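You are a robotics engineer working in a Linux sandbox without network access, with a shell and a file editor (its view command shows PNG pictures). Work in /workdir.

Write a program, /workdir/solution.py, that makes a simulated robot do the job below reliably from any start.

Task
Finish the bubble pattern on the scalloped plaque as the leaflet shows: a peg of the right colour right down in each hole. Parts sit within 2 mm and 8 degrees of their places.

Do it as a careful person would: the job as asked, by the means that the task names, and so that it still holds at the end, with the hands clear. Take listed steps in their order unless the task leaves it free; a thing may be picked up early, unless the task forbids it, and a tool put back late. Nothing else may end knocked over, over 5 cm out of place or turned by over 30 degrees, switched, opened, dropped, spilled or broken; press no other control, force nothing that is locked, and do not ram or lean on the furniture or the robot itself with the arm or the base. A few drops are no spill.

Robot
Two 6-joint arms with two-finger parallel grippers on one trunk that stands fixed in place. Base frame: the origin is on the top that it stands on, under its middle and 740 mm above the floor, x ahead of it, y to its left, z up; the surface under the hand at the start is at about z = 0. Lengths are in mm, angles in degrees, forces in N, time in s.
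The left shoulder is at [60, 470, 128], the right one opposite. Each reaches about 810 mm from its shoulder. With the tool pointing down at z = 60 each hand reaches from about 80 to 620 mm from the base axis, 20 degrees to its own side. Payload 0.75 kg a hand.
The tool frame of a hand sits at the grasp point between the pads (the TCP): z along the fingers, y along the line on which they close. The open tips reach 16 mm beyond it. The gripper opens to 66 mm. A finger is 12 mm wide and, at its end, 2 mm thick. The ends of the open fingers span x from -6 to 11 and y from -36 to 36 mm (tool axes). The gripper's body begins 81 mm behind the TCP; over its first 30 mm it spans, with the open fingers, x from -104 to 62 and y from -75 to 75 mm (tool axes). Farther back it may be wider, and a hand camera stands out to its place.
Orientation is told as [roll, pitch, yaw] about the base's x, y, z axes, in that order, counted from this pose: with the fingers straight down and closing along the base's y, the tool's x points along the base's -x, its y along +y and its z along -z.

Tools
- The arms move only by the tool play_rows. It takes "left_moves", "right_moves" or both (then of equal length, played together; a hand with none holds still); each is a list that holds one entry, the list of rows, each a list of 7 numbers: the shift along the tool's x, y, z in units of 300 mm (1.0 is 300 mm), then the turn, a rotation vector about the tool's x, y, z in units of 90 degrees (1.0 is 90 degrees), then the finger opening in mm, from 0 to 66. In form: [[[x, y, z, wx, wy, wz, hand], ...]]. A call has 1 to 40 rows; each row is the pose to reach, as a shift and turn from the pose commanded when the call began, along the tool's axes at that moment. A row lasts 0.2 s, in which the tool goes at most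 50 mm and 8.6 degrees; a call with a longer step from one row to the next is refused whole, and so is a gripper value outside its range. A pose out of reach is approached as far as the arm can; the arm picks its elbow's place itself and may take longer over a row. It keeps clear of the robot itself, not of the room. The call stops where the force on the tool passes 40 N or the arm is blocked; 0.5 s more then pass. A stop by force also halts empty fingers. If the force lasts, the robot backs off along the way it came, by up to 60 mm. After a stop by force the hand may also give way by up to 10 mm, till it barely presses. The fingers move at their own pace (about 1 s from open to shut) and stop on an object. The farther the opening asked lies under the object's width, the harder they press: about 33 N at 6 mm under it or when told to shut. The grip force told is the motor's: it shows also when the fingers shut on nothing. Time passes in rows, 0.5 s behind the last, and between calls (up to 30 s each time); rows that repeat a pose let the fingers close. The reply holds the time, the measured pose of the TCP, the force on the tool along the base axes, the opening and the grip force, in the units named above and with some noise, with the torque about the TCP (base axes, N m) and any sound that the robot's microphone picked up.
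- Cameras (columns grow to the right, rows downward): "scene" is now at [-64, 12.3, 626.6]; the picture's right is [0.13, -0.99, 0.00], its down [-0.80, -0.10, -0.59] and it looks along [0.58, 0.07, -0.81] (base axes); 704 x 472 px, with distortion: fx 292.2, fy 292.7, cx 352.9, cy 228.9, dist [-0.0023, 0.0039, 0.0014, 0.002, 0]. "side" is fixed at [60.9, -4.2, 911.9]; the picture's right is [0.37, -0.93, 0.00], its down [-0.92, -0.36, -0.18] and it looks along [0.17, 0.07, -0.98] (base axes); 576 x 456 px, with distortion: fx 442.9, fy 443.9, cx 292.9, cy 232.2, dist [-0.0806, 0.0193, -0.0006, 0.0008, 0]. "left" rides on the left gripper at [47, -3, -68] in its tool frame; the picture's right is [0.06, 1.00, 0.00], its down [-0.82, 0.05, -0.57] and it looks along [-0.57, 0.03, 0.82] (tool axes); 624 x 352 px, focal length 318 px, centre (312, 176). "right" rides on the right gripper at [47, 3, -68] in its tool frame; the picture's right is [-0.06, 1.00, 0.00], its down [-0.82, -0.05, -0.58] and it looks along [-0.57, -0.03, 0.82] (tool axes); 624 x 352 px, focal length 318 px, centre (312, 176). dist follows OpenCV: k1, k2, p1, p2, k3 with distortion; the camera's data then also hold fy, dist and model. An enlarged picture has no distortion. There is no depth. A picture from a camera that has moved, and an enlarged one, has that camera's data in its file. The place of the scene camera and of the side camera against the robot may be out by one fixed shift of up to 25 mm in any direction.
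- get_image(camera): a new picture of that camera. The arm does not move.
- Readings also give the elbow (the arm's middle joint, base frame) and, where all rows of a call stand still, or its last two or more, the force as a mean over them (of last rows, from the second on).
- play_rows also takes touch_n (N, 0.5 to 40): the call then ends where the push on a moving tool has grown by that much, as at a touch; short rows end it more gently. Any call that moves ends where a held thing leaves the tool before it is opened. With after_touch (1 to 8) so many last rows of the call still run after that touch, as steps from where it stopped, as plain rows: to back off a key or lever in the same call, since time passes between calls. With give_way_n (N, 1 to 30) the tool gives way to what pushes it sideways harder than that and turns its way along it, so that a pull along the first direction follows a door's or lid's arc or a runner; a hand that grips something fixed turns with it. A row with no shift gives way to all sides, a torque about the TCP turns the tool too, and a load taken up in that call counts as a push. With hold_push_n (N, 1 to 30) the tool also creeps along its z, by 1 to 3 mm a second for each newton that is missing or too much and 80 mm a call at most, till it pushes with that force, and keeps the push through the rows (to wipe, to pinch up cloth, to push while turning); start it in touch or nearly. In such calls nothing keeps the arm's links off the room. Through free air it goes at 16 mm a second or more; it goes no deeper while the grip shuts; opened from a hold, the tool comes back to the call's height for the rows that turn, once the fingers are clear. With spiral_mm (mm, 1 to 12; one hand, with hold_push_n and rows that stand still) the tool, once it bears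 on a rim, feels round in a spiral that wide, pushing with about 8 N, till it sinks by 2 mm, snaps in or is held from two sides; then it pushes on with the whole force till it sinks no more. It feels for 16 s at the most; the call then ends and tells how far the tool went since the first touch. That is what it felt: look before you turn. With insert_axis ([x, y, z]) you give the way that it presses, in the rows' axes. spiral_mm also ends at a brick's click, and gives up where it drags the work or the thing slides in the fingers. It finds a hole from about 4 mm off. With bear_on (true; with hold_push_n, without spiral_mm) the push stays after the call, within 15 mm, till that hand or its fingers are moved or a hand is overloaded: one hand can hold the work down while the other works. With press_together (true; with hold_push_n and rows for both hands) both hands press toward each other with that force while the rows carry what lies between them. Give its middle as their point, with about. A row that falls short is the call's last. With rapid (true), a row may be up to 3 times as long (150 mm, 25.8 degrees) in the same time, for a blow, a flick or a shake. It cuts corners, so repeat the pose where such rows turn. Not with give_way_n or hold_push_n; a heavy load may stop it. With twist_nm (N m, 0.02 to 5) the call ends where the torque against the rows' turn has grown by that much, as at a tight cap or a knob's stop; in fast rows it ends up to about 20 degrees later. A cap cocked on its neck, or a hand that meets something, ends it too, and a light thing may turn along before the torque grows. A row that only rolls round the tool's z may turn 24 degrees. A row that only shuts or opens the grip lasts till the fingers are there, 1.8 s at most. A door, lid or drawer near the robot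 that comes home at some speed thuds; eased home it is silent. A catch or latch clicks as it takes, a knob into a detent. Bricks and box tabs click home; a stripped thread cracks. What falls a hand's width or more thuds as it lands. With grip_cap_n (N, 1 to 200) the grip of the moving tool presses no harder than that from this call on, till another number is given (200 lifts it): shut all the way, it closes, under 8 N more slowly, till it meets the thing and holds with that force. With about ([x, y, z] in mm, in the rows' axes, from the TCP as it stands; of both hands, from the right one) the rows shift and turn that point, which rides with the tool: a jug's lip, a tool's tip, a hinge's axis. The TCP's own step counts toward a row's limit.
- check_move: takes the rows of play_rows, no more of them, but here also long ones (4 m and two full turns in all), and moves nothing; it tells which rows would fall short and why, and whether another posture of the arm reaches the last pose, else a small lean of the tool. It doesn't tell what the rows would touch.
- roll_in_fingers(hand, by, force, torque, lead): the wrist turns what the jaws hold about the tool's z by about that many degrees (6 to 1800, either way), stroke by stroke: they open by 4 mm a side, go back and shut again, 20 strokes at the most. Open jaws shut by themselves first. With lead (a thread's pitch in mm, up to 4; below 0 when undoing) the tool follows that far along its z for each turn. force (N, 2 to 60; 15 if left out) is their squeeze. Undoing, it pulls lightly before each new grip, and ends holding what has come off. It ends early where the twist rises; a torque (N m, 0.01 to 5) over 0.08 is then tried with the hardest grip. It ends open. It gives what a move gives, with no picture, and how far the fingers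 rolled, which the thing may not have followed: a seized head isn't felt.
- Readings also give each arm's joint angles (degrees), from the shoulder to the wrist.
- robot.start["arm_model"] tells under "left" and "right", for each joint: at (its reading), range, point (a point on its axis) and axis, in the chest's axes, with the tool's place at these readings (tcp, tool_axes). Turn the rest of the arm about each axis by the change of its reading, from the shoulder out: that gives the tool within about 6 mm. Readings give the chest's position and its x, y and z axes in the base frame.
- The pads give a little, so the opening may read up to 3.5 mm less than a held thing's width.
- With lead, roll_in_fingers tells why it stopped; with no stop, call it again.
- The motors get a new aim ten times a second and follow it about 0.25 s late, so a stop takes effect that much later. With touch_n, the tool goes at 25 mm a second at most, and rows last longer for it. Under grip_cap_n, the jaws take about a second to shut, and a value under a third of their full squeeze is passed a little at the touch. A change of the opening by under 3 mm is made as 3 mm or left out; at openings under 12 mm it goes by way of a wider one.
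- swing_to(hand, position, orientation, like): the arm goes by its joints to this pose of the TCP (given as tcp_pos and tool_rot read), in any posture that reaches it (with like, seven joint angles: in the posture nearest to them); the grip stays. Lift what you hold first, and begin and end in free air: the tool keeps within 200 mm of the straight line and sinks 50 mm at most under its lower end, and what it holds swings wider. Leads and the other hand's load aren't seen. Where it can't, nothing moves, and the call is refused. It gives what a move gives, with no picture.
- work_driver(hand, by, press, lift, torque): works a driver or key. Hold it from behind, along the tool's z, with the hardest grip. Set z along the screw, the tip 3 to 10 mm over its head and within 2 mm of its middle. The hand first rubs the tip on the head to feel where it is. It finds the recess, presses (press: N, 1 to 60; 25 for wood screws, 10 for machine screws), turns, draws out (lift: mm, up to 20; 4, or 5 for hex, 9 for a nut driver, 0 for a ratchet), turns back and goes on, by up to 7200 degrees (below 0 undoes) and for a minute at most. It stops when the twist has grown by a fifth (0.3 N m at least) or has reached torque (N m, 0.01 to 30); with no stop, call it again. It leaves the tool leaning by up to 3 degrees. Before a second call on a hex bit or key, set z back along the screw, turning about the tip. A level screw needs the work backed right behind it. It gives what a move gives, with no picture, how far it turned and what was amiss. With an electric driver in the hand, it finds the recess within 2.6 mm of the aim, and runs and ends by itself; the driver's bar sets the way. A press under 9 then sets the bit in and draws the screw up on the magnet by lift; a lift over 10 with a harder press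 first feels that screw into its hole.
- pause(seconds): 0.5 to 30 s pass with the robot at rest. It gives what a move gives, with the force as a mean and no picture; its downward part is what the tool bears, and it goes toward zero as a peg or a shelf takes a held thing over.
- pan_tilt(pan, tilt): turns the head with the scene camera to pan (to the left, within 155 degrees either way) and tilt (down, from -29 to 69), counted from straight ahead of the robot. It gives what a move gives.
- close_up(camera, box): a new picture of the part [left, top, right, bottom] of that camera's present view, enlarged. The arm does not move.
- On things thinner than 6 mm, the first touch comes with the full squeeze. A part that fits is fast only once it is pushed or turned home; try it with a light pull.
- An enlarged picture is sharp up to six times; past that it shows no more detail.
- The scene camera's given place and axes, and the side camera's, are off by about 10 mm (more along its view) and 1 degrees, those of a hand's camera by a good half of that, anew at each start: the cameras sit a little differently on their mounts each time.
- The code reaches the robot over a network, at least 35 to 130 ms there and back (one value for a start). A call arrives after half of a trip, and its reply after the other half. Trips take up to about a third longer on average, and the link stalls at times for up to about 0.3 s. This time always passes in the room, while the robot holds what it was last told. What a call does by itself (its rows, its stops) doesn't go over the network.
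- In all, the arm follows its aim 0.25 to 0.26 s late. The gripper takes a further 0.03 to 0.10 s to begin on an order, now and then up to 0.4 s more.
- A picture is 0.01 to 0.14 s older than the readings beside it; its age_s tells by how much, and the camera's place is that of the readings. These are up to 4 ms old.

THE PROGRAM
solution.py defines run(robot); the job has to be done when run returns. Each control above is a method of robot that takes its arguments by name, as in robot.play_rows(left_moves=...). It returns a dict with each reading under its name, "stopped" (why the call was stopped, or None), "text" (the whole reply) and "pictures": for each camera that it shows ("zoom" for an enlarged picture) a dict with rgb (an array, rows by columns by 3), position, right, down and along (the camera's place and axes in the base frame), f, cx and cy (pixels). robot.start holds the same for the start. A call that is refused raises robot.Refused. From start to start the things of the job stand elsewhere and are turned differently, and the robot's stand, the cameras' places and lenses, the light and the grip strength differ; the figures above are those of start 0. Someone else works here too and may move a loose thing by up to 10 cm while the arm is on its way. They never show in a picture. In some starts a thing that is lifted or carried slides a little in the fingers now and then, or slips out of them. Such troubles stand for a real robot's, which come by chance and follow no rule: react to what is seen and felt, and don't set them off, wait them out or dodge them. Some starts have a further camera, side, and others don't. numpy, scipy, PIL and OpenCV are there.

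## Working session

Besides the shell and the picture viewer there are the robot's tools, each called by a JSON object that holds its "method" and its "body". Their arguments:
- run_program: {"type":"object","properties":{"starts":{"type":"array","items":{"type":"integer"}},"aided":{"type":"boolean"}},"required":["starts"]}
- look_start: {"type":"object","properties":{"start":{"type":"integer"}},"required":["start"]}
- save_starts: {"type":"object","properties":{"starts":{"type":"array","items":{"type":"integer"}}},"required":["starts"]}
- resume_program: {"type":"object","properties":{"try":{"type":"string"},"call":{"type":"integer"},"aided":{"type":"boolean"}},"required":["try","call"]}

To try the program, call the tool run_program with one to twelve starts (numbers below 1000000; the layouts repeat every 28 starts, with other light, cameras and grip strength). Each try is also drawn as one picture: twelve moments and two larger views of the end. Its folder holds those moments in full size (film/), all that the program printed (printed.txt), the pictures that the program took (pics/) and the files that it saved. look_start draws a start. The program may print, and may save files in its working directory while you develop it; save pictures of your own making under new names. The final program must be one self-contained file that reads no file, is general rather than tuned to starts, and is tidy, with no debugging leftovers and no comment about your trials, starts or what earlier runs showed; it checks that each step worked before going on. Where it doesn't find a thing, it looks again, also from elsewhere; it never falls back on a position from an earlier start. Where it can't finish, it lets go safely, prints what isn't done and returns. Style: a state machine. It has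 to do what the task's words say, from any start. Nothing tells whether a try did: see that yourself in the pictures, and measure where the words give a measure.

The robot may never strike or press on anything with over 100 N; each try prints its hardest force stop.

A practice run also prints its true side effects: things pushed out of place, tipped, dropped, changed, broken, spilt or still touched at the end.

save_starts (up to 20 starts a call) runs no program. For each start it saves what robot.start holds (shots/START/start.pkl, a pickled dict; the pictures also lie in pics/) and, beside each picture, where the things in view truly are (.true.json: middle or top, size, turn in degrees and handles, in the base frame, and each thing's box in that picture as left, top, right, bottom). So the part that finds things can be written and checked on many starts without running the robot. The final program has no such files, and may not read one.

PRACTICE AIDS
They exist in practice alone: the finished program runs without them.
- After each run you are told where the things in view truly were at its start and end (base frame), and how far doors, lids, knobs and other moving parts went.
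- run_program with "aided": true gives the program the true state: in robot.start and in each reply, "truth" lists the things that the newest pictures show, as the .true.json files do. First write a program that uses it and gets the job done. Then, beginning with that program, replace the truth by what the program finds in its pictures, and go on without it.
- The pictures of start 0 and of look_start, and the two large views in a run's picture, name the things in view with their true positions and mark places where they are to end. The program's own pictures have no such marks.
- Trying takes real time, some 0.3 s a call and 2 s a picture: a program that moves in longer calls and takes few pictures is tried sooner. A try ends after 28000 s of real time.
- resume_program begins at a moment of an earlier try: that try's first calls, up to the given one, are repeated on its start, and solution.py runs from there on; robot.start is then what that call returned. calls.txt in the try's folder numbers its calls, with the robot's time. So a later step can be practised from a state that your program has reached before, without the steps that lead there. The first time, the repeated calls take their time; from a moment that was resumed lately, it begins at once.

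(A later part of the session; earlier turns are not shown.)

View /workdir/dev/mont0.png

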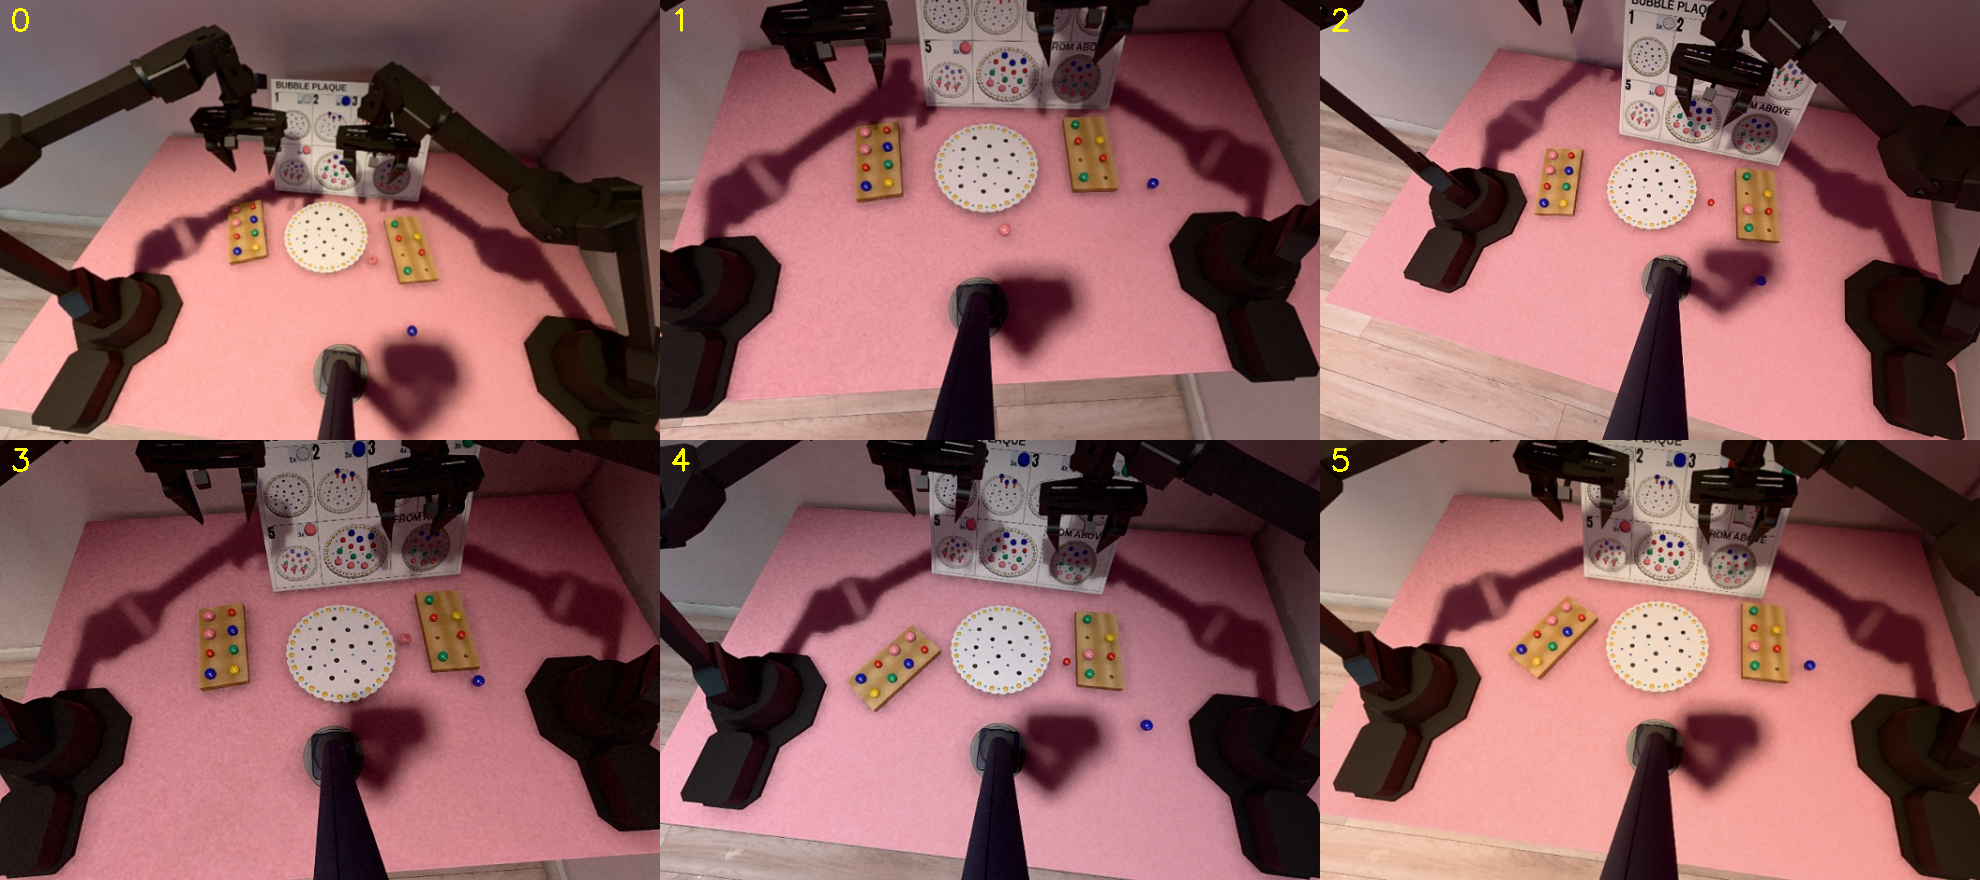

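View /workdir/dev/mont1.png

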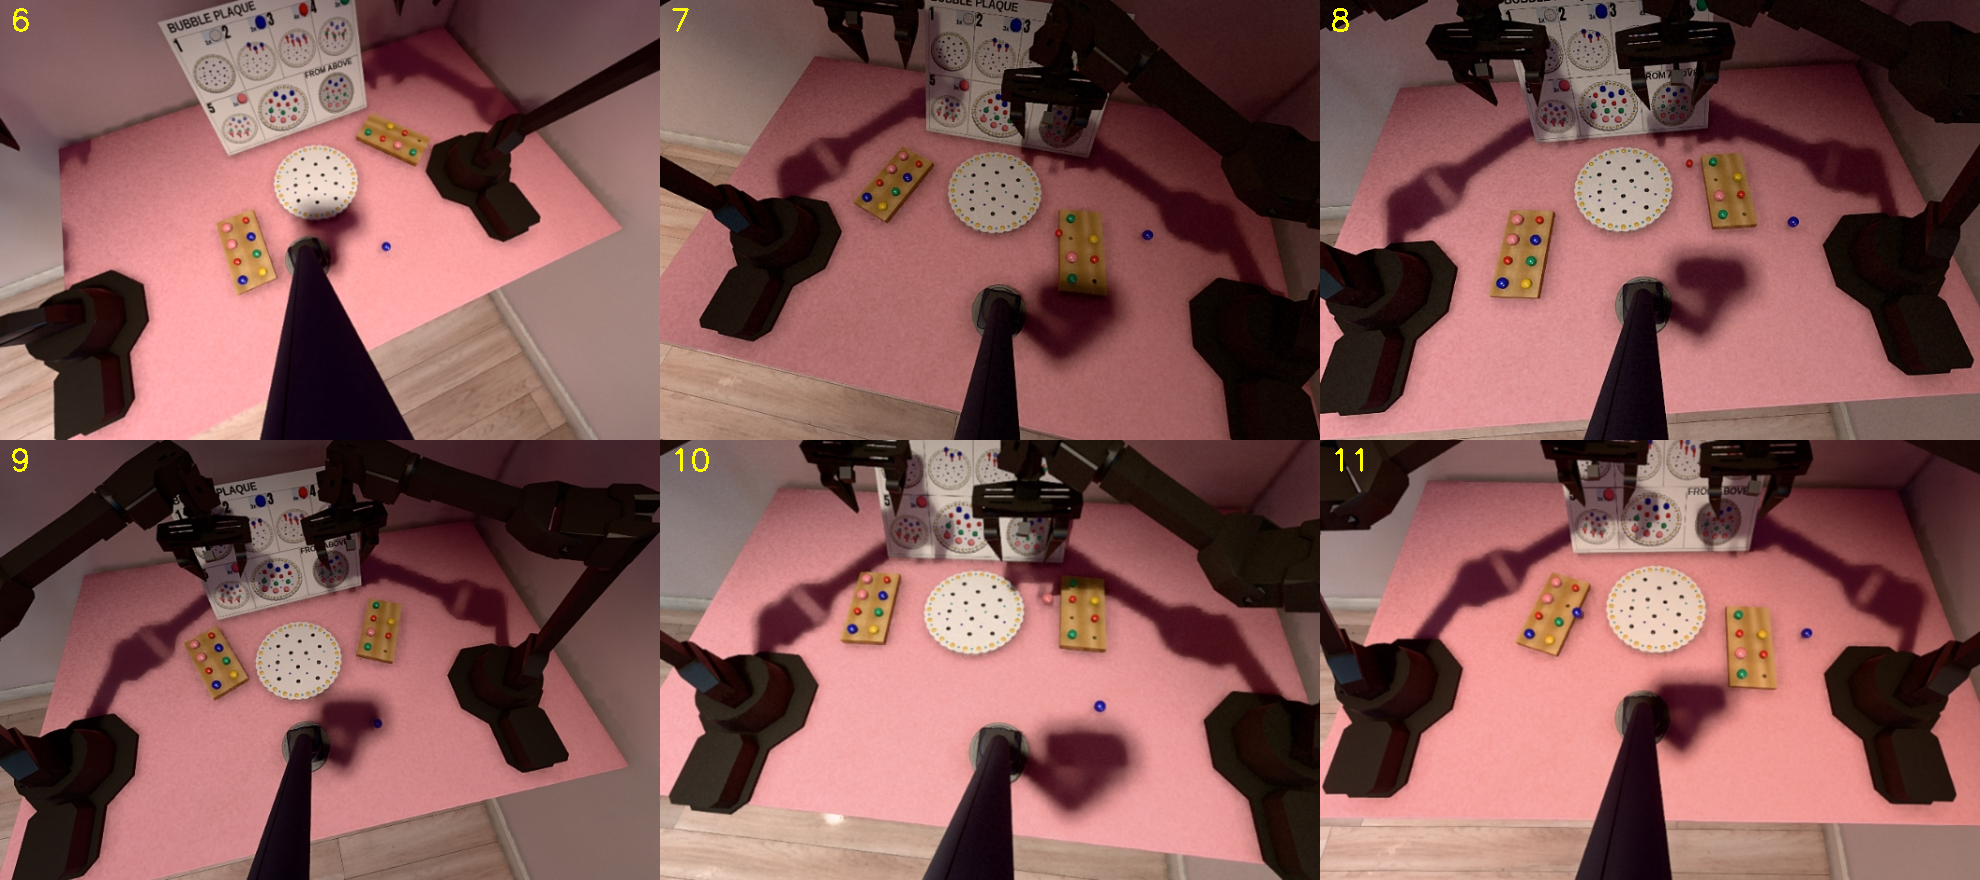

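View /workdir/dev/mont2.png

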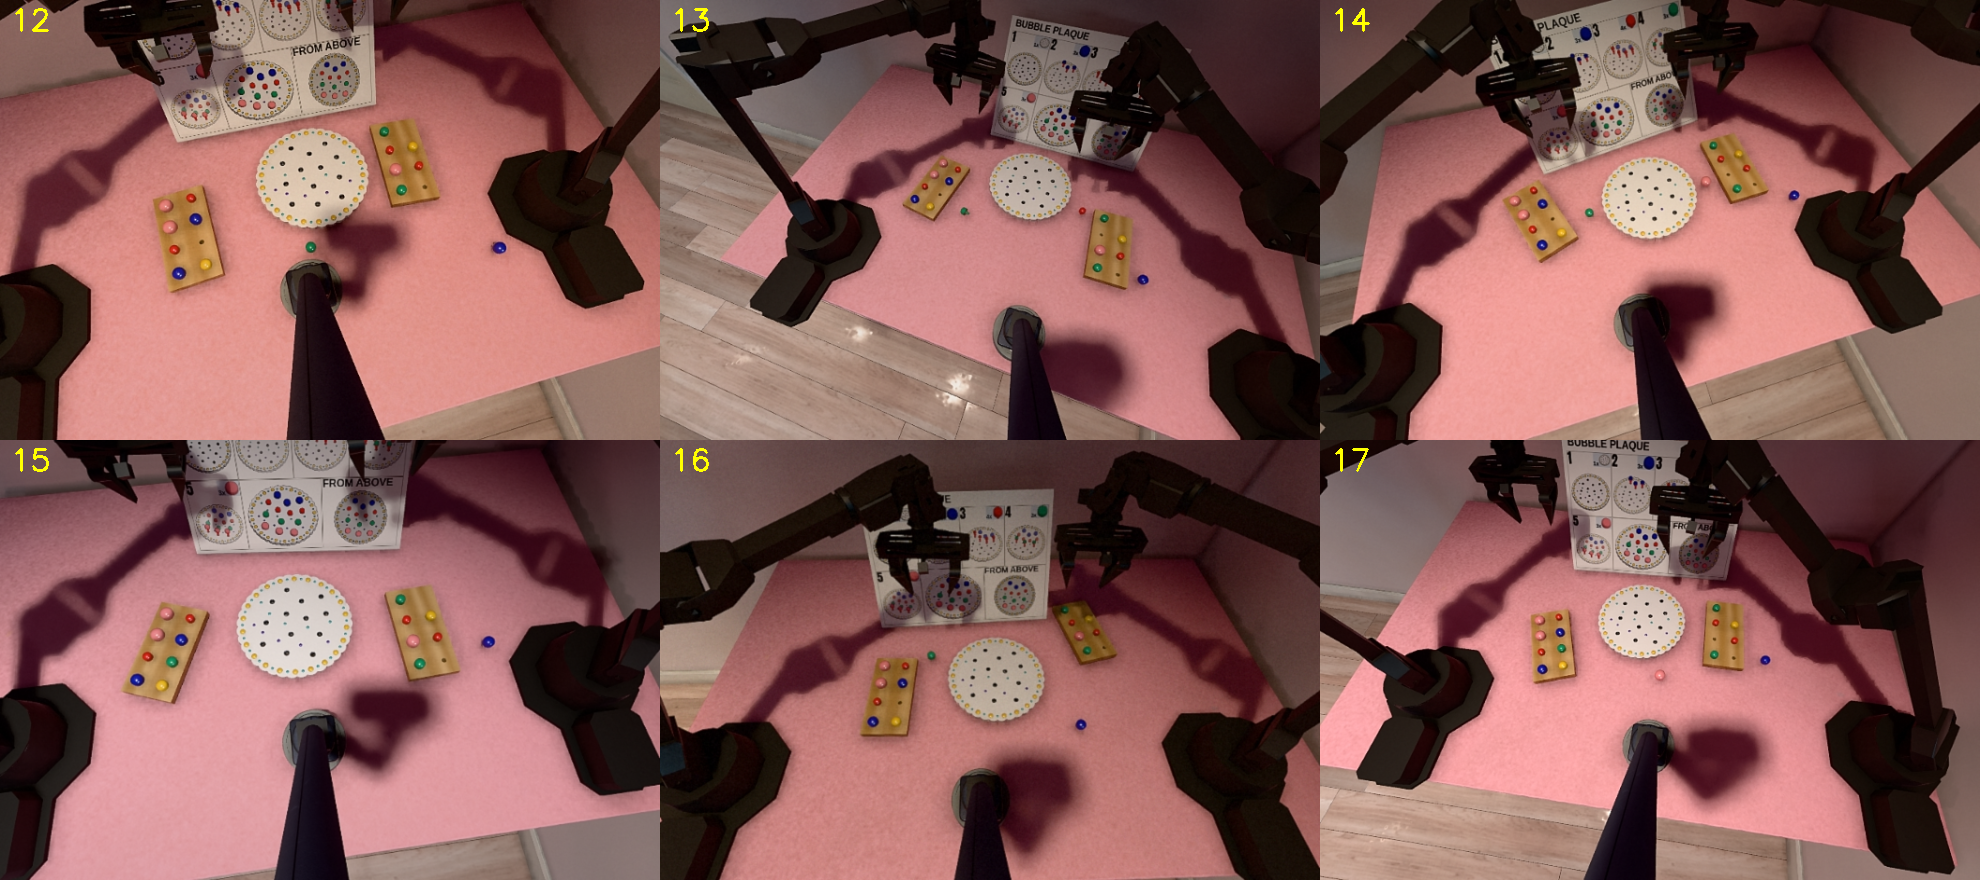

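View /workdir/dev/mont3.png

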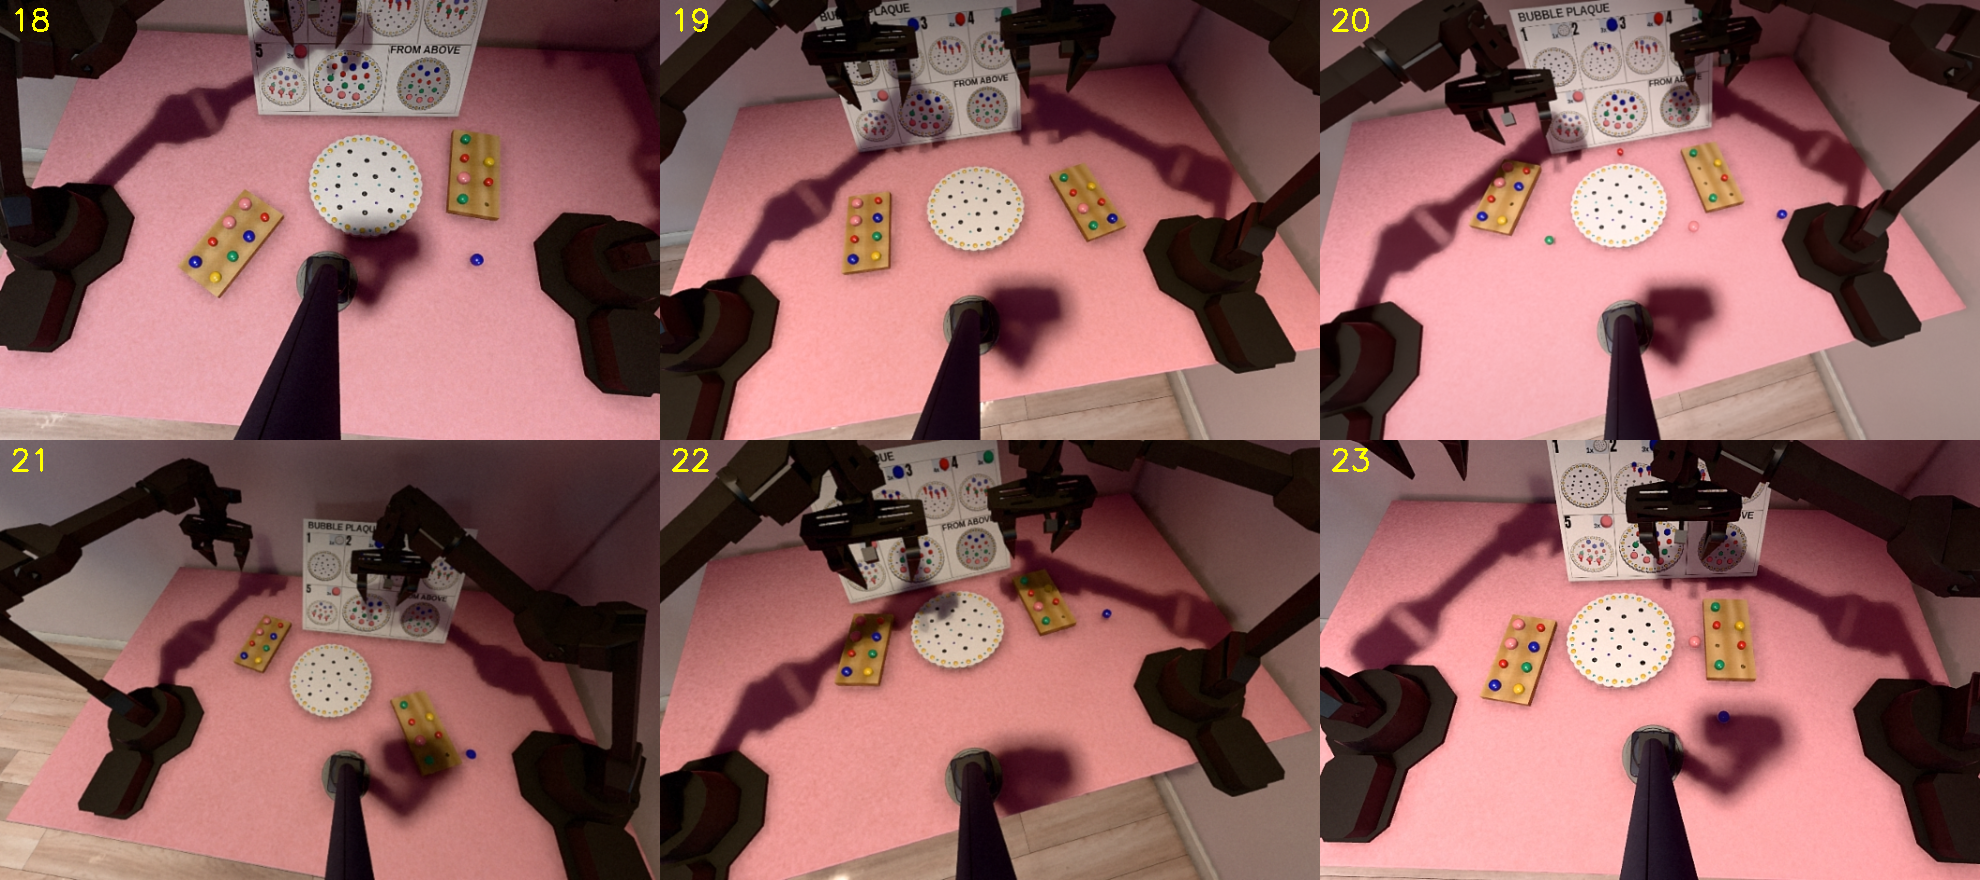

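```bash
cd /workdir; cat > dev/t.py <<'E'
import json,glob
def truth(i):
    out={}
    for f in glob.glob(f'shots/{i}/pics/*.true.json'):
        for t in json.load(open(f))['things']:
            out[(t['name'],tuple(t['centre']))]=t
    return list(out.values())
if __name__=='__main__':
  names=set()
  for i in range(28):
    T=truth(i)
    s=f'{i} n={sum("peg" in t["name"] for t in T)} '
    for t in T:
        names.add((t['name'],tuple(t['size'])))
        if 'peg' not in t['name']: s+=f"{t['name'][:8]}{[int(v) for v in t['centre'][:2]]}y{t['yaw']:.0f} "
        elif t['tilt']>0 or t['foot_top_z'][0]!=8: s+=f"| {t['name'][:4]}{[int(v) for v in t['centre']]}y{t['yaw']:.0f} t{t['tilt']} "
    print(s)
  print(names)
E
python3 dev/t.py
```

```text
0 n=14 scallope[313, 67]y-82 | blue[97, -141, 12]y-123 t0 | pink[253, -57, 13]y-62 t151 drop hol[297, -146]y-78 
1 n=14 scallope[291, -27]y-92 | blue[230, -364, 12]y122 t0 | pink[145, -55, 13]y-8 t0 drop hol[319, 201]y-84 
2 n=14 scallope[209, 85]y-83 | blue[52, -191, 12]y-69 t0 | red [204, -60, 11]y-114 t0 plaque l[447, 3]y-89 
3 n=14 scallope[206, -28]y-104 | blue[123, -280, 12]y26 t0 | pink[225, -161, 13]y-64 t151 plaque l[471, -97]y-87 
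4 n=14 scallope[222, 14]y-87 | blue[81, -279, 12]y158 t0 | red [200, -127, 11]y-33 t0 plaque l[500, -11]y-93 
5 n=14 scallope[218, 19]y-82 | blue[205, -295, 12]y-174 t0 plaque l[471, 0]y-92 
6 n=14 scallope[186, -91]y-103 | blue[-40, -176, 12]y175 t0 drop hol[224, -334]y-53 
7 n=14 scallope[268, 60]y-77 | blue[225, -285, 12]y10 t0 plaque l[509, 60]y-90 
8 n=14 scallope[260, 32]y-83 | blue[151, -316, 12]y-93 t0 | red [312, -120, 11]y42 t0 drop hol[240, -195]y-90 
9 n=14 scallope[215, -13]y-93 | blue[19, -162, 12]y171 t0 plaque l[495, -10]y-84 
10 n=13 scallope[300, 81]y-85 | blue[106, -178, 12]y-179 t0 | pink[342, -76, 13]y10 t0 drop hol[291, 306]y-88 drop hol[316, -151]y-91 
11 n=14 scallope[245, -23]y-90 | blue[187, -342, 12]y74 t0 | blue[223, 145, 20]y-16 t3 plaque l[498, -33]y-88 
12 n=14 scallope[217, -51]y-88 | blue[-6, -337, 12]y133 t0 | gree[77, -15, 12]y-143 t0 plaque l[456, -15]y-91 
13 n=14 scallope[365, 72]y-85 | blue[198, -230, 12]y83 t0 | red [330, -73, 11]y-179 t0 | gree[231, 204, 9]y169 t90 drop hol[277, 299]y-99 
14 n=15 scallope[266, -86]y-89 | blue[176, -401, 12]y-65 t0 | gree[258, 53, 12]y83 t0 | pink[265, -222, 13]y1 t0 
15 n=13 scallope[224, 12]y-103 | blue[139, -335, 12]y-88 t0 plaque l[489, -21]y-96 drop hol[200, 247]y-110 
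16 n=14 scallope[258, -39]y-91 | blue[139, -207, 12]y162 t0 | gree[316, 111, 12]y105 t0 drop hol[389, -262]y-76 
17 n=14 scallope[301, 59]y-89 | blue[231, -242, 12]y-37 t0 | pink[159, -4, 13]y-85 t0 drop hol[290, -145]y-90 
18 n=14 scallope[197, -59]y-83 | blue[59, -257, 12]y-128 t0 plaque l[455, -35]y-87 
19 n=14 scallope[253, -35]y157 plaque l[560, 32]y-88 
20 n=14 scallope[270, -42]y-87 | blue[156, -389, 12]y-117 t0 | red [411, -72, 11]y-37 t0 | gree[214, 119, 12]y106 t0 | pink[173, -187, 13]y-106 t0 drop hol[295, -270]y-88 
21 n=13 scallope[234, 64]y-83 | blue[86, -273, 12]y-103 t151 plaque l[488, -38]y-90 drop hol[325, 274]y-103 
22 n=14 scallope[335, -34]y-79 | blue[286, -386, 12]y139 t0 drop hol[363, -252]y-85 
23 n=14 scallope[234, 70]y-85 | blue[76, -125, 12]y-130 t0 | pink[227, -78, 13]y-136 t0 drop hol[240, -145]y-90 
24 n=15 scallope[305, -25]y-103 | blue[152, -274, 12]y-96 t0 | red [374, -181, 11]y137 t0 | pink[331, -185, 13]y158 t0 
25 n=14 scallope[247, -67]y-89 | blue[131, -311, 12]y-174 t0 | red [236, -216, 11]y-10 t0 drop hol[254, 145]y-103 
26 n=14 scallope[264, -27]y-76 | blue[228, -373, 12]y-43 t0 drop hol[337, 205]y-72 
27 n=14 scallope[225, -40]y-92 | blue[98, -210, 12]y-18 t0 | gree[352, -239, 11]y96 t110 | pink[292, -185, 13]y-82 t0 plaque l[471, 54]y-85 
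{('green bubble peg', (19.0, 19.0, 24.0)), ('yellow bubble peg', (19.0, 19.0, 24.0)), ('red bubble peg', (16.0, 16.0, 23.0)), ('plaque leaflet', (420.0, 193.0, 265.0)), ('drop holder', (92.0, 180.0, 18.0)), ('pink bubble peg', (24.0, 24.0, 25.0)), ('blue bubble peg', (21.0, 21.0, 24.0)), ('scalloped plaque', (214.0, 214.0, 18.0))}
```

```bash
cd /workdir; cat > solution.py <<'E'
import numpy as np
from PIL import Image
from scipy.spatial.transform import Rotation as Rot
def proj(p,P):
    d=np.array(P,float)-p['position']
    z=d@p['along']
    return p['cx']+p['f']*(d@p['right'])/z, p['cy']+p['f']*(d@p['down'])/z
def run(robot):
    T=robot.start['truth']
    print(T if not isinstance(T,list) else T[:2])
    r=robot.swing_to(hand='left',position=[330,400,230],orientation=[0,0,0]); print(r['text']); print(r.keys())
    r=robot.swing_to(hand='right',position=[330,-400,230],orientation=[0,0,0]); print(r['text'])
    r=robot.pan_tilt(pan=0,tilt=50); print(r['text'],r['pictures'].keys())
    r=robot.get_image(camera='scene'); print(r['text'])
    p=r['pictures']['scene']; T=r['truth']
    print(T)
    if isinstance(T,dict): T=T.get('things',T)
    u,v=proj(p,[520,20,130])
    for k,b in enumerate([[u-125,v-75,u+125,v+90],[u-115,v-70,u+5,v+10],[u-5,v-70,u+115,v+10],[u-115,v,u+5,v+80],[u-5,v,u+115,v+80]]):
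        r=robot.close_up(camera='scene',box=[int(x) for x in b]); 
        z=r['pictures']['zoom']; print({a:(b if a!='rgb' else b.shape) for a,b in z.items()})
    for t in T:
        if 'plaque' in t['name'] and 'leaf' not in t['name'] or ('peg' in t['name'] and t['foot_top_z'][0]!=8):
            u,v=proj(p,t['centre']); h=55 if 'plaque' in t['name'] else 25
            r=robot.close_up(camera='scene',box=[int(u-h),int(v-h),int(u+h),int(v+h)])
            z=r['pictures']['zoom']; print(t['name'],{a:(b if a!='rgb' else b.shape) for a,b in z.items()})
E
```

```text
(no output)
```

{"method": "run_program", "body": {"starts": [0], "aided": true}}

```text
start 0: the program ran to its end; ended at 6 s after 12 calls; force stops 0; side effects: none; picture: runs/004_start0/film.png
truly, at the start (base frame, mm): scalloped plaque middle [313.0, 67.0, 9.0], turned -82.0 degrees; blue bubble peg middle [236.0, 277.0, 20.0], turned -70.0 degrees; blue bubble peg middle [97.0, -141.0, 12.0], turned -123.0 degrees; blue bubble peg middle [334.0, 264.0, 20.0], turned -70.0 degrees; red bubble peg middle [277.0, 292.0, 19.0], turned -70.0 degrees; red bubble peg middle [314.0, -119.0, 19.0], turned -78.0 degrees; red bubble peg middle [375.0, 278.0, 19.0], turned -70.0 degrees; red bubble peg middle [280.0, -173.0, 19.0], turned -78.0 degrees; green bubble peg middle [292.0, 249.0, 20.0], turned -70.0 degrees; green bubble peg middle [228.0, -137.0, 20.0], turned -78.0 degrees; green bubble peg middle [357.0, -110.0, 20.0], turned -78.0 degrees; pink bubble peg middle [360.0, 322.0, 21.0], turned -70.0 degrees; pink bubble peg middle [253.0, -57.0, 13.0], turned -62.0 degrees; pink bubble peg middle [318.0, 307.0, 21.0], turned -70.0 degrees; yellow bubble peg middle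 [323.0, -164.0, 20.0], turned -78.0 degrees; drop holder middle [297.0, -146.0, 9.0], turned -78.0 degrees
truly, at the end (base frame, mm): scalloped plaque middle [313.0, 67.0, 9.0], turned -82.0 degrees; blue bubble peg middle [236.0, 277.0, 20.0], turned -70.0 degrees; blue bubble peg middle [97.0, -141.0, 12.0], turned -123.0 degrees; blue bubble peg middle [334.0, 264.0, 20.0], turned -70.0 degrees; red bubble peg middle [277.0, 292.0, 19.0], turned -70.0 degrees; red bubble peg middle [314.0, -119.0, 19.0], turned -78.0 degrees; red bubble peg middle [375.0, 278.0, 19.0], turned -70.0 degrees; red bubble peg middle [280.0, -173.0, 19.0], turned -78.0 degrees; green bubble peg middle [292.0, 249.0, 20.0], turned -70.0 degrees; green bubble peg middle [228.0, -137.0, 20.0], turned -78.0 degrees; green bubble peg middle [357.0, -110.0, 20.0], turned -78.0 degrees; pink bubble peg middle [360.0, 322.0, 21.0], turned -70.0 degrees; pink bubble peg middle [253.0, -57.0, 13.0], turned -62.0 degrees; pink bubble peg middle [318.0, 307.0, 21.0], turned -70.0 degrees; drop holder middle [305.0, 278.0, 9.0], turned -70.0 degrees; yellow bubble peg middle [251.0, 234.0, 20.0], turned -70.0 degrees
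p_z': [8.0, 33.0]}, {'name': 'drop holder', 'centre': [305.0, 278.0, 9.0], 'size': [92.0, 180.0, 18.0], 'yaw': -70.0, 'tilt': 0, 'foot_top_z': [0.0, 18.0]}, {'name': 'yellow bubble peg', 'centre': [251.0, 234.0, 20.0], 'size': [19.0, 19.0, 24.0], 'yaw': -70.0, 'tilt': 0, 'foot_top_z': [8.0, 32.0]}]
{'position': array([-5.720e+01, -1.000e-01,  6.335e+02]), 'right': array([-0.0013, -1.    ,  0.    ]), 'down': array([-0.7657,  0.001 , -0.6432]), 'along': array([ 0.6432, -0.0008, -0.7657]), 'f': 821.4, 'cx': 378.1, 'cy': 345.3, 'age_s': 0.096, 'rgb': (474, 704, 3)}
{'position': array([-5.720e+01, -1.000e-01,  6.335e+02]), 'right': array([-0.0013, -1.    ,  0.    ]), 'down': array([-0.7657,  0.001 , -0.6432]), 'along': array([ 0.6432, -0.0008, -0.7657]), 'f': 1705.8, 'cx': 726.5, 'cy': 680.5, 'age_s': 0.09, 'rgb': (474, 704, 3)}
{'position': array([-5.720e+01, -1.000e-01,  6.335e+02]), 'right': array([-0.0013, -1.    ,  0.    ]), 'down': array([-0.7657,  0.001 , -0.6432]), 'along': array([ 0.6432, -0.0008, -0.7657]), 'f': 1715.2, 'cx': 82.3, 'cy': 682.2, 'age_s': 0.096, 'rgb': (474, 704, 3)}
{'position': array([-5.720e+01, -1.000e-01,  6.335e+02]), 'right': array([-0.0013, -1.    ,  0.    ]), 'down': array([-0.7657,  0.001 , -0.6432]), 'along': array([ 0.6432, -0.0008, -0.7657]), 'f': 1708.2, 'cx': 726.5, 'cy': 271.9, 'age_s': 0.099, 'rgb': (474, 704, 3)}
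{'position': array([-5.720e+01, -1.000e-01,  6.335e+02]), 'right': array([-0.0013, -1.    ,  0.    ]), 'down': array([-0.7657,  0.001 , -0.6432]), 'along': array([ 0.6432, -0.0008, -0.7657]), 'f': 1716.4, 'cx': 81.8, 'cy': 271.6, 'age_s': 0.069, 'rgb': (474, 704, 3)}
scalloped plaque {'position': array([-5.720e+01, -1.000e-01,  6.335e+02]), 'right': array([-0.0013, -1.    ,  0.    ]), 'down': array([-0.7657,  0.001 , -0.6432]), 'along': array([ 0.6432, -0.0008, -0.7657]), 'f': 1260.6, 'cx': 472.6, 'cy': 29.8, 'age_s': 0.072, 'rgb': (474, 704, 3)}
blue bubble peg {'position': array([-5.720e+01, -1.000e-01,  6.335e+02]), 'right': array([-0.0013, -1.    ,  0.    ]), 'down': array([-0.7657,  0.001 , -0.6432]), 'along': array([ 0.6432, -0.0008, -0.7657]), 'f': 2780.4, 'cx': -321.6, 'cy': -1109.1, 'age_s': 0.075, 'rgb': (474, 704, 3)}
pink bubble peg {'position': array([-5.720e+01, -1.000e-01,  6.335e+02]), 'right': array([-0.0013, -1.    ,  0.    ]), 'down': array([-0.7657,  0.001 , -0.6432]), 'along': array([ 0.6432, -0.0008, -0.7657]), 'f': 2775.8, 'cx': 123.7, 'cy': -418.0, 'age_s': 0.068, 'rgb': (474, 704, 3)}
```

```bash
cd /workdir; ls runs/004_start0 runs/004_start0/pics; cat runs/004_start0/calls.txt; head -c 4500 runs/004_start0/printed.txt; cat > dev/mont.py <<'E'
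import sys, numpy as np, cv2
from PIL import Image
def mont(files,out,cols=2,w=None,label=True):
    ims=[np.array(Image.open(f).convert('RGB')) for f in files]
    if w: ims=[cv2.resize(i,(w,int(i.shape[0]*w/i.shape[1])),interpolation=cv2.INTER_AREA if w<i.shape[1] else cv2.INTER_CUBIC) for i in ims]
    H=max(i.shape[0] for i in ims); W=max(i.shape[1] for i in ims)
    rows=(len(ims)+cols-1)//cols
    o=np.zeros((rows*H,cols*W,3),np.uint8)
    for k,i in enumerate(ims):
        i=i.copy()
        if label: cv2.putText(i,files[k].split('/')[-1][:-4],(4,16),0,0.55,(0,255,255),1)
        o[k//cols*H:k//cols*H+i.shape[0],k%cols*W:k%cols*W+i.shape[1]]=i
    Image.fromarray(o).save(out)
if __name__=='__main__':
    mont(sys.argv[4:],sys.argv[1],int(sys.argv[2]),int(sys.argv[3]) or None)
E
python3 dev/mont.py dev/a.png 2 0 $(ls runs/004_start0/pics/*zoom*.png)
```

```text
runs/004_start0:
calls.txt
film
film.png
pics
printed.txt
solution.py

runs/004_start0/pics:
000_left.json
000_left.png
000_right.json
000_right.png
000_scene.json
000_scene.png
000_side.json
000_side.png
004_scene.json
004_scene.png
005_zoom.json
005_zoom.png
006_zoom.json
006_zoom.png
007_zoom.json
007_zoom.png
008_zoom.json
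008_zoom.png
009_zoom.json
009_zoom.png
010_zoom.json
010_zoom.png
011_zoom.json
011_zoom.png
012_zoom.json
012_zoom.png
1 1.5 s swing_to
2 3.7 s swing_to
3 4.8 s pan_tilt
4 4.9 s get_image
5 4.9 s close_up
6 5.0 s close_up
7 5.1 s close_up
8 5.2 s close_up
9 5.3 s close_up
10 5.3 s close_up
11 5.4 s close_up
12 5.5 s close_up
[{'name': 'scalloped plaque', 'centre': [313.0, 67.0, 9.0], 'size': [214.0, 214.0, 18.0], 'yaw': -82.0, 'tilt': 0, 'foot_top_z': [0.0, 18.0]}, {'name': 'blue bubble peg', 'centre': [236.0, 277.0, 20.0], 'size': [21.0, 21.0, 24.0], 'yaw': -70.0, 'tilt': 0, 'foot_top_z': [8.0, 32.0]}]
t: 1.5
left_tcp_pos: [331.2, 398.6, 225.2]
left_tool_rot: [0.2, 1.3, -0.1]
left_wrist_force: [8.4, -2.2, 3.4]
left_torque: [0.01, 0.09, 0.09]
left_gripper_width: 66.1
left_grasp_force: 0.0
left_joint angles: [14.7, -14.0, 0.0, 105.7, 0.2, 89.7, 14.5]
left_elbow: [46.1, 474.0, 434.0]
right_tcp_pos: [349.1, -36.9, 209.0]
right_tool_rot: [-1.3, 0.8, 0.4]
right_wrist_force: [-8.3, -12.6, -7.2]
right_torque: [0.1, -0.01, 0.02]
right_gripper_width: 66.1
right_grasp_force: 0.0
right_joint angles: [56.3, 40.5, 0.0, 31.9, 0.0, 109.1, 55.8]
right_elbow: [192.9, -270.1, 318.1]
chest position: [-0.0, -0.0, 128.2]
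chest axes: [[1.0, 0.0, 0.0], [0.0, 1.0, 0.0], [0.0, 0.0, 1.0]]
head pan, tilt: [7.3, 53.9]
dict_keys(['stopped', 'text', 't', 'left_tcp_pos', 'left_tool_rot', 'left_wrist_force', 'left_torque', 'left_gripper_width', 'left_grasp_force', 'left_joint angles', 'left_elbow', 'right_tcp_pos', 'right_tool_rot', 'right_wrist_force', 'right_torque', 'right_gripper_width', 'right_grasp_force', 'right_joint angles', 'right_elbow', 'chest position', 'chest axes', 'head pan, tilt', 'truth', 'pictures'])
t: 3.7
left_tcp_pos: [330.9, 398.7, 224.9]
left_tool_rot: [0.2, 1.3, -0.2]
left_wrist_force: [6.3, -2.5, 3.1]
left_torque: [0.05, 0.08, 0.11]
left_gripper_width: 66.1
left_grasp_force: 0.0
left_joint angles: [14.6, -14.1, 0.0, 105.8, 0.2, 89.6, 14.4]
left_elbow: [45.1, 474.1, 434.0]
right_tcp_pos: [330.8, -399.0, 224.5]
right_tool_rot: [-0.5, 0.9, 0.0]
right_wrist_force: [7.3, 2.6, 4.3]
right_torque: [-0.09, 0.05, -0.11]
right_gripper_width: 66.1
right_grasp_force: 0.1
right_joint angles: [14.9, -14.3, 0.0, 106.0, -0.2, 89.3, 14.9]
right_elbow: [44.1, -474.1, 433.0]
chest position: [-0.0, -0.0, 128.2]
chest axes: [[1.0, -0.0001, 0.0], [0.0001, 1.0, 0.0], [0.0, 0.0, 1.0]]
head pan, tilt: [7.3, 53.9]
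t: 4.8
left_tcp_pos: [330.8, 398.8, 224.8]
left_tool_rot: [0.2, 1.3, -0.2]
left_wrist_force: [5.9, -2.2, 2.8]
left_torque: [0.05, 0.05, 0.09]
left_gripper_width: 66.1
left_grasp_force: 0.1
left_joint angles: [14.6, -14.1, 0.0, 105.8, 0.2, 89.6, 14.4]
left_elbow: [45.1, 474.1, 434.0]
right_tcp_pos: [330.6, -399.0, 224.4]
right_tool_rot: [-0.4, 1.0, 0.0]
right_wrist_force: [5.9, 2.6, 1.6]
right_torque: [-0.08, 0.11, -0.08]
right_gripper_width: 66.1
right_grasp_force: 0.1
right_joint angles: [14.9, -14.3, 0.0, 106.0, -0.2, 89.3, 14.8]
right_elbow: [44.1, -474.1, 433.0]
chest position: [-0.0, -0.0, 128.2]
chest axes: [[1.0, 0.0, 0.0], [0.0, 1.0, 0.0], [0.0, 0.0, 1.0]]
head pan, tilt: [-0.1, 50.0] dict_keys([])
taken
[{'name': 'scalloped plaque', 'centre': [313.0, 67.0, 9.0], 'size': [214.0, 214.0, 18.0], 'yaw': -82.0, 'tilt': 0, 'foot_top_z': [0.0, 18.0]}, {'name': 'blue bubble peg', 'centre': [236.0, 277.0, 20.0], 'size': [21.0, 21.0, 24.0], 'yaw': -70.0, 'tilt': 0, 'foot_top_z': [8.0, 32.0]}, {'name': 'blue bubble peg', 'centre': [97.0, -141.0, 12.0], 'size': [21.0, 21.0, 24.0], 'yaw': -123.0, 'tilt': 0, 'foot_top_z': [0.0, 24.0]}, {'name': 'blue bubble peg', 'centre': [334.0, 264.0, 20.0], 'size': [21.0, 21.0, 24.0], 'yaw': -70.0, 'tilt': 0, 'foot_top_z': [8.0, 32.0]}, {'name': 'red bubble peg', 'centre': [277.0, 292.0, 19.0], 'size': [16.0, 16.0, 23.0], 'yaw': -70.0, 'tilt': 0, 'foot_top_z': [8.0, 31.0]}, {'name': 'red bubble peg', 'centre': [314.0, -119.0, 19.0], 'size': [16.0, 16.0, 23.0], 'yaw': -78.0, 'tilt': 0, 'foot_top_z': [8.0, 31.0]}, {'name': 'red bubble peg', 'centre': [375.0, 278.0, 19.0], 'size': [16.0, 16.0, 23.0], 'yaw': -70.0, 'tilt': 0, 'foot_top_z': [8.0, 31.0]}, {'name': 'red bubble peg', 'centre': [280.0, -173.0, 19.0], 'size': [16.0, 16.0, 23.0], 'yaw':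 -78.0, 'tilt': 0, 'foot_top_z': [8.0, 31.0]}, {'name': 'green bubble peg', 'centre': [292.0, 249.0, 20.0], 'size': [19.0, 19.0, 24.0], 'yaw': -70.0, 'tilt': 0, 'foot_top_z': [8.0, 32.0]}, {'name': 'green bubble peg', 'centre': [228.0, -137.0, 20.0], 'size': [19.0, 19.0, 24.0], 'yaw': -78.0, 'tilt': 0, 'foot_top_z': [8.0, 32.0]}, {'name': 'green bubble peg', 'centre': [357.0, -110.0, 20.0], 'size': [19.0, 19.0, 24.0], 'yaw': -78.0, 'tilt': 0, 'foot_top_z': [8.0, 32.0]}, {'name': 'pink bubble peg', 'centre': [360.0, 322.0, 21.0], 'size': [24.0, 24.0, 25.0], 'yaw': -70.0, 'tilt': 0, 'foot_top_
```

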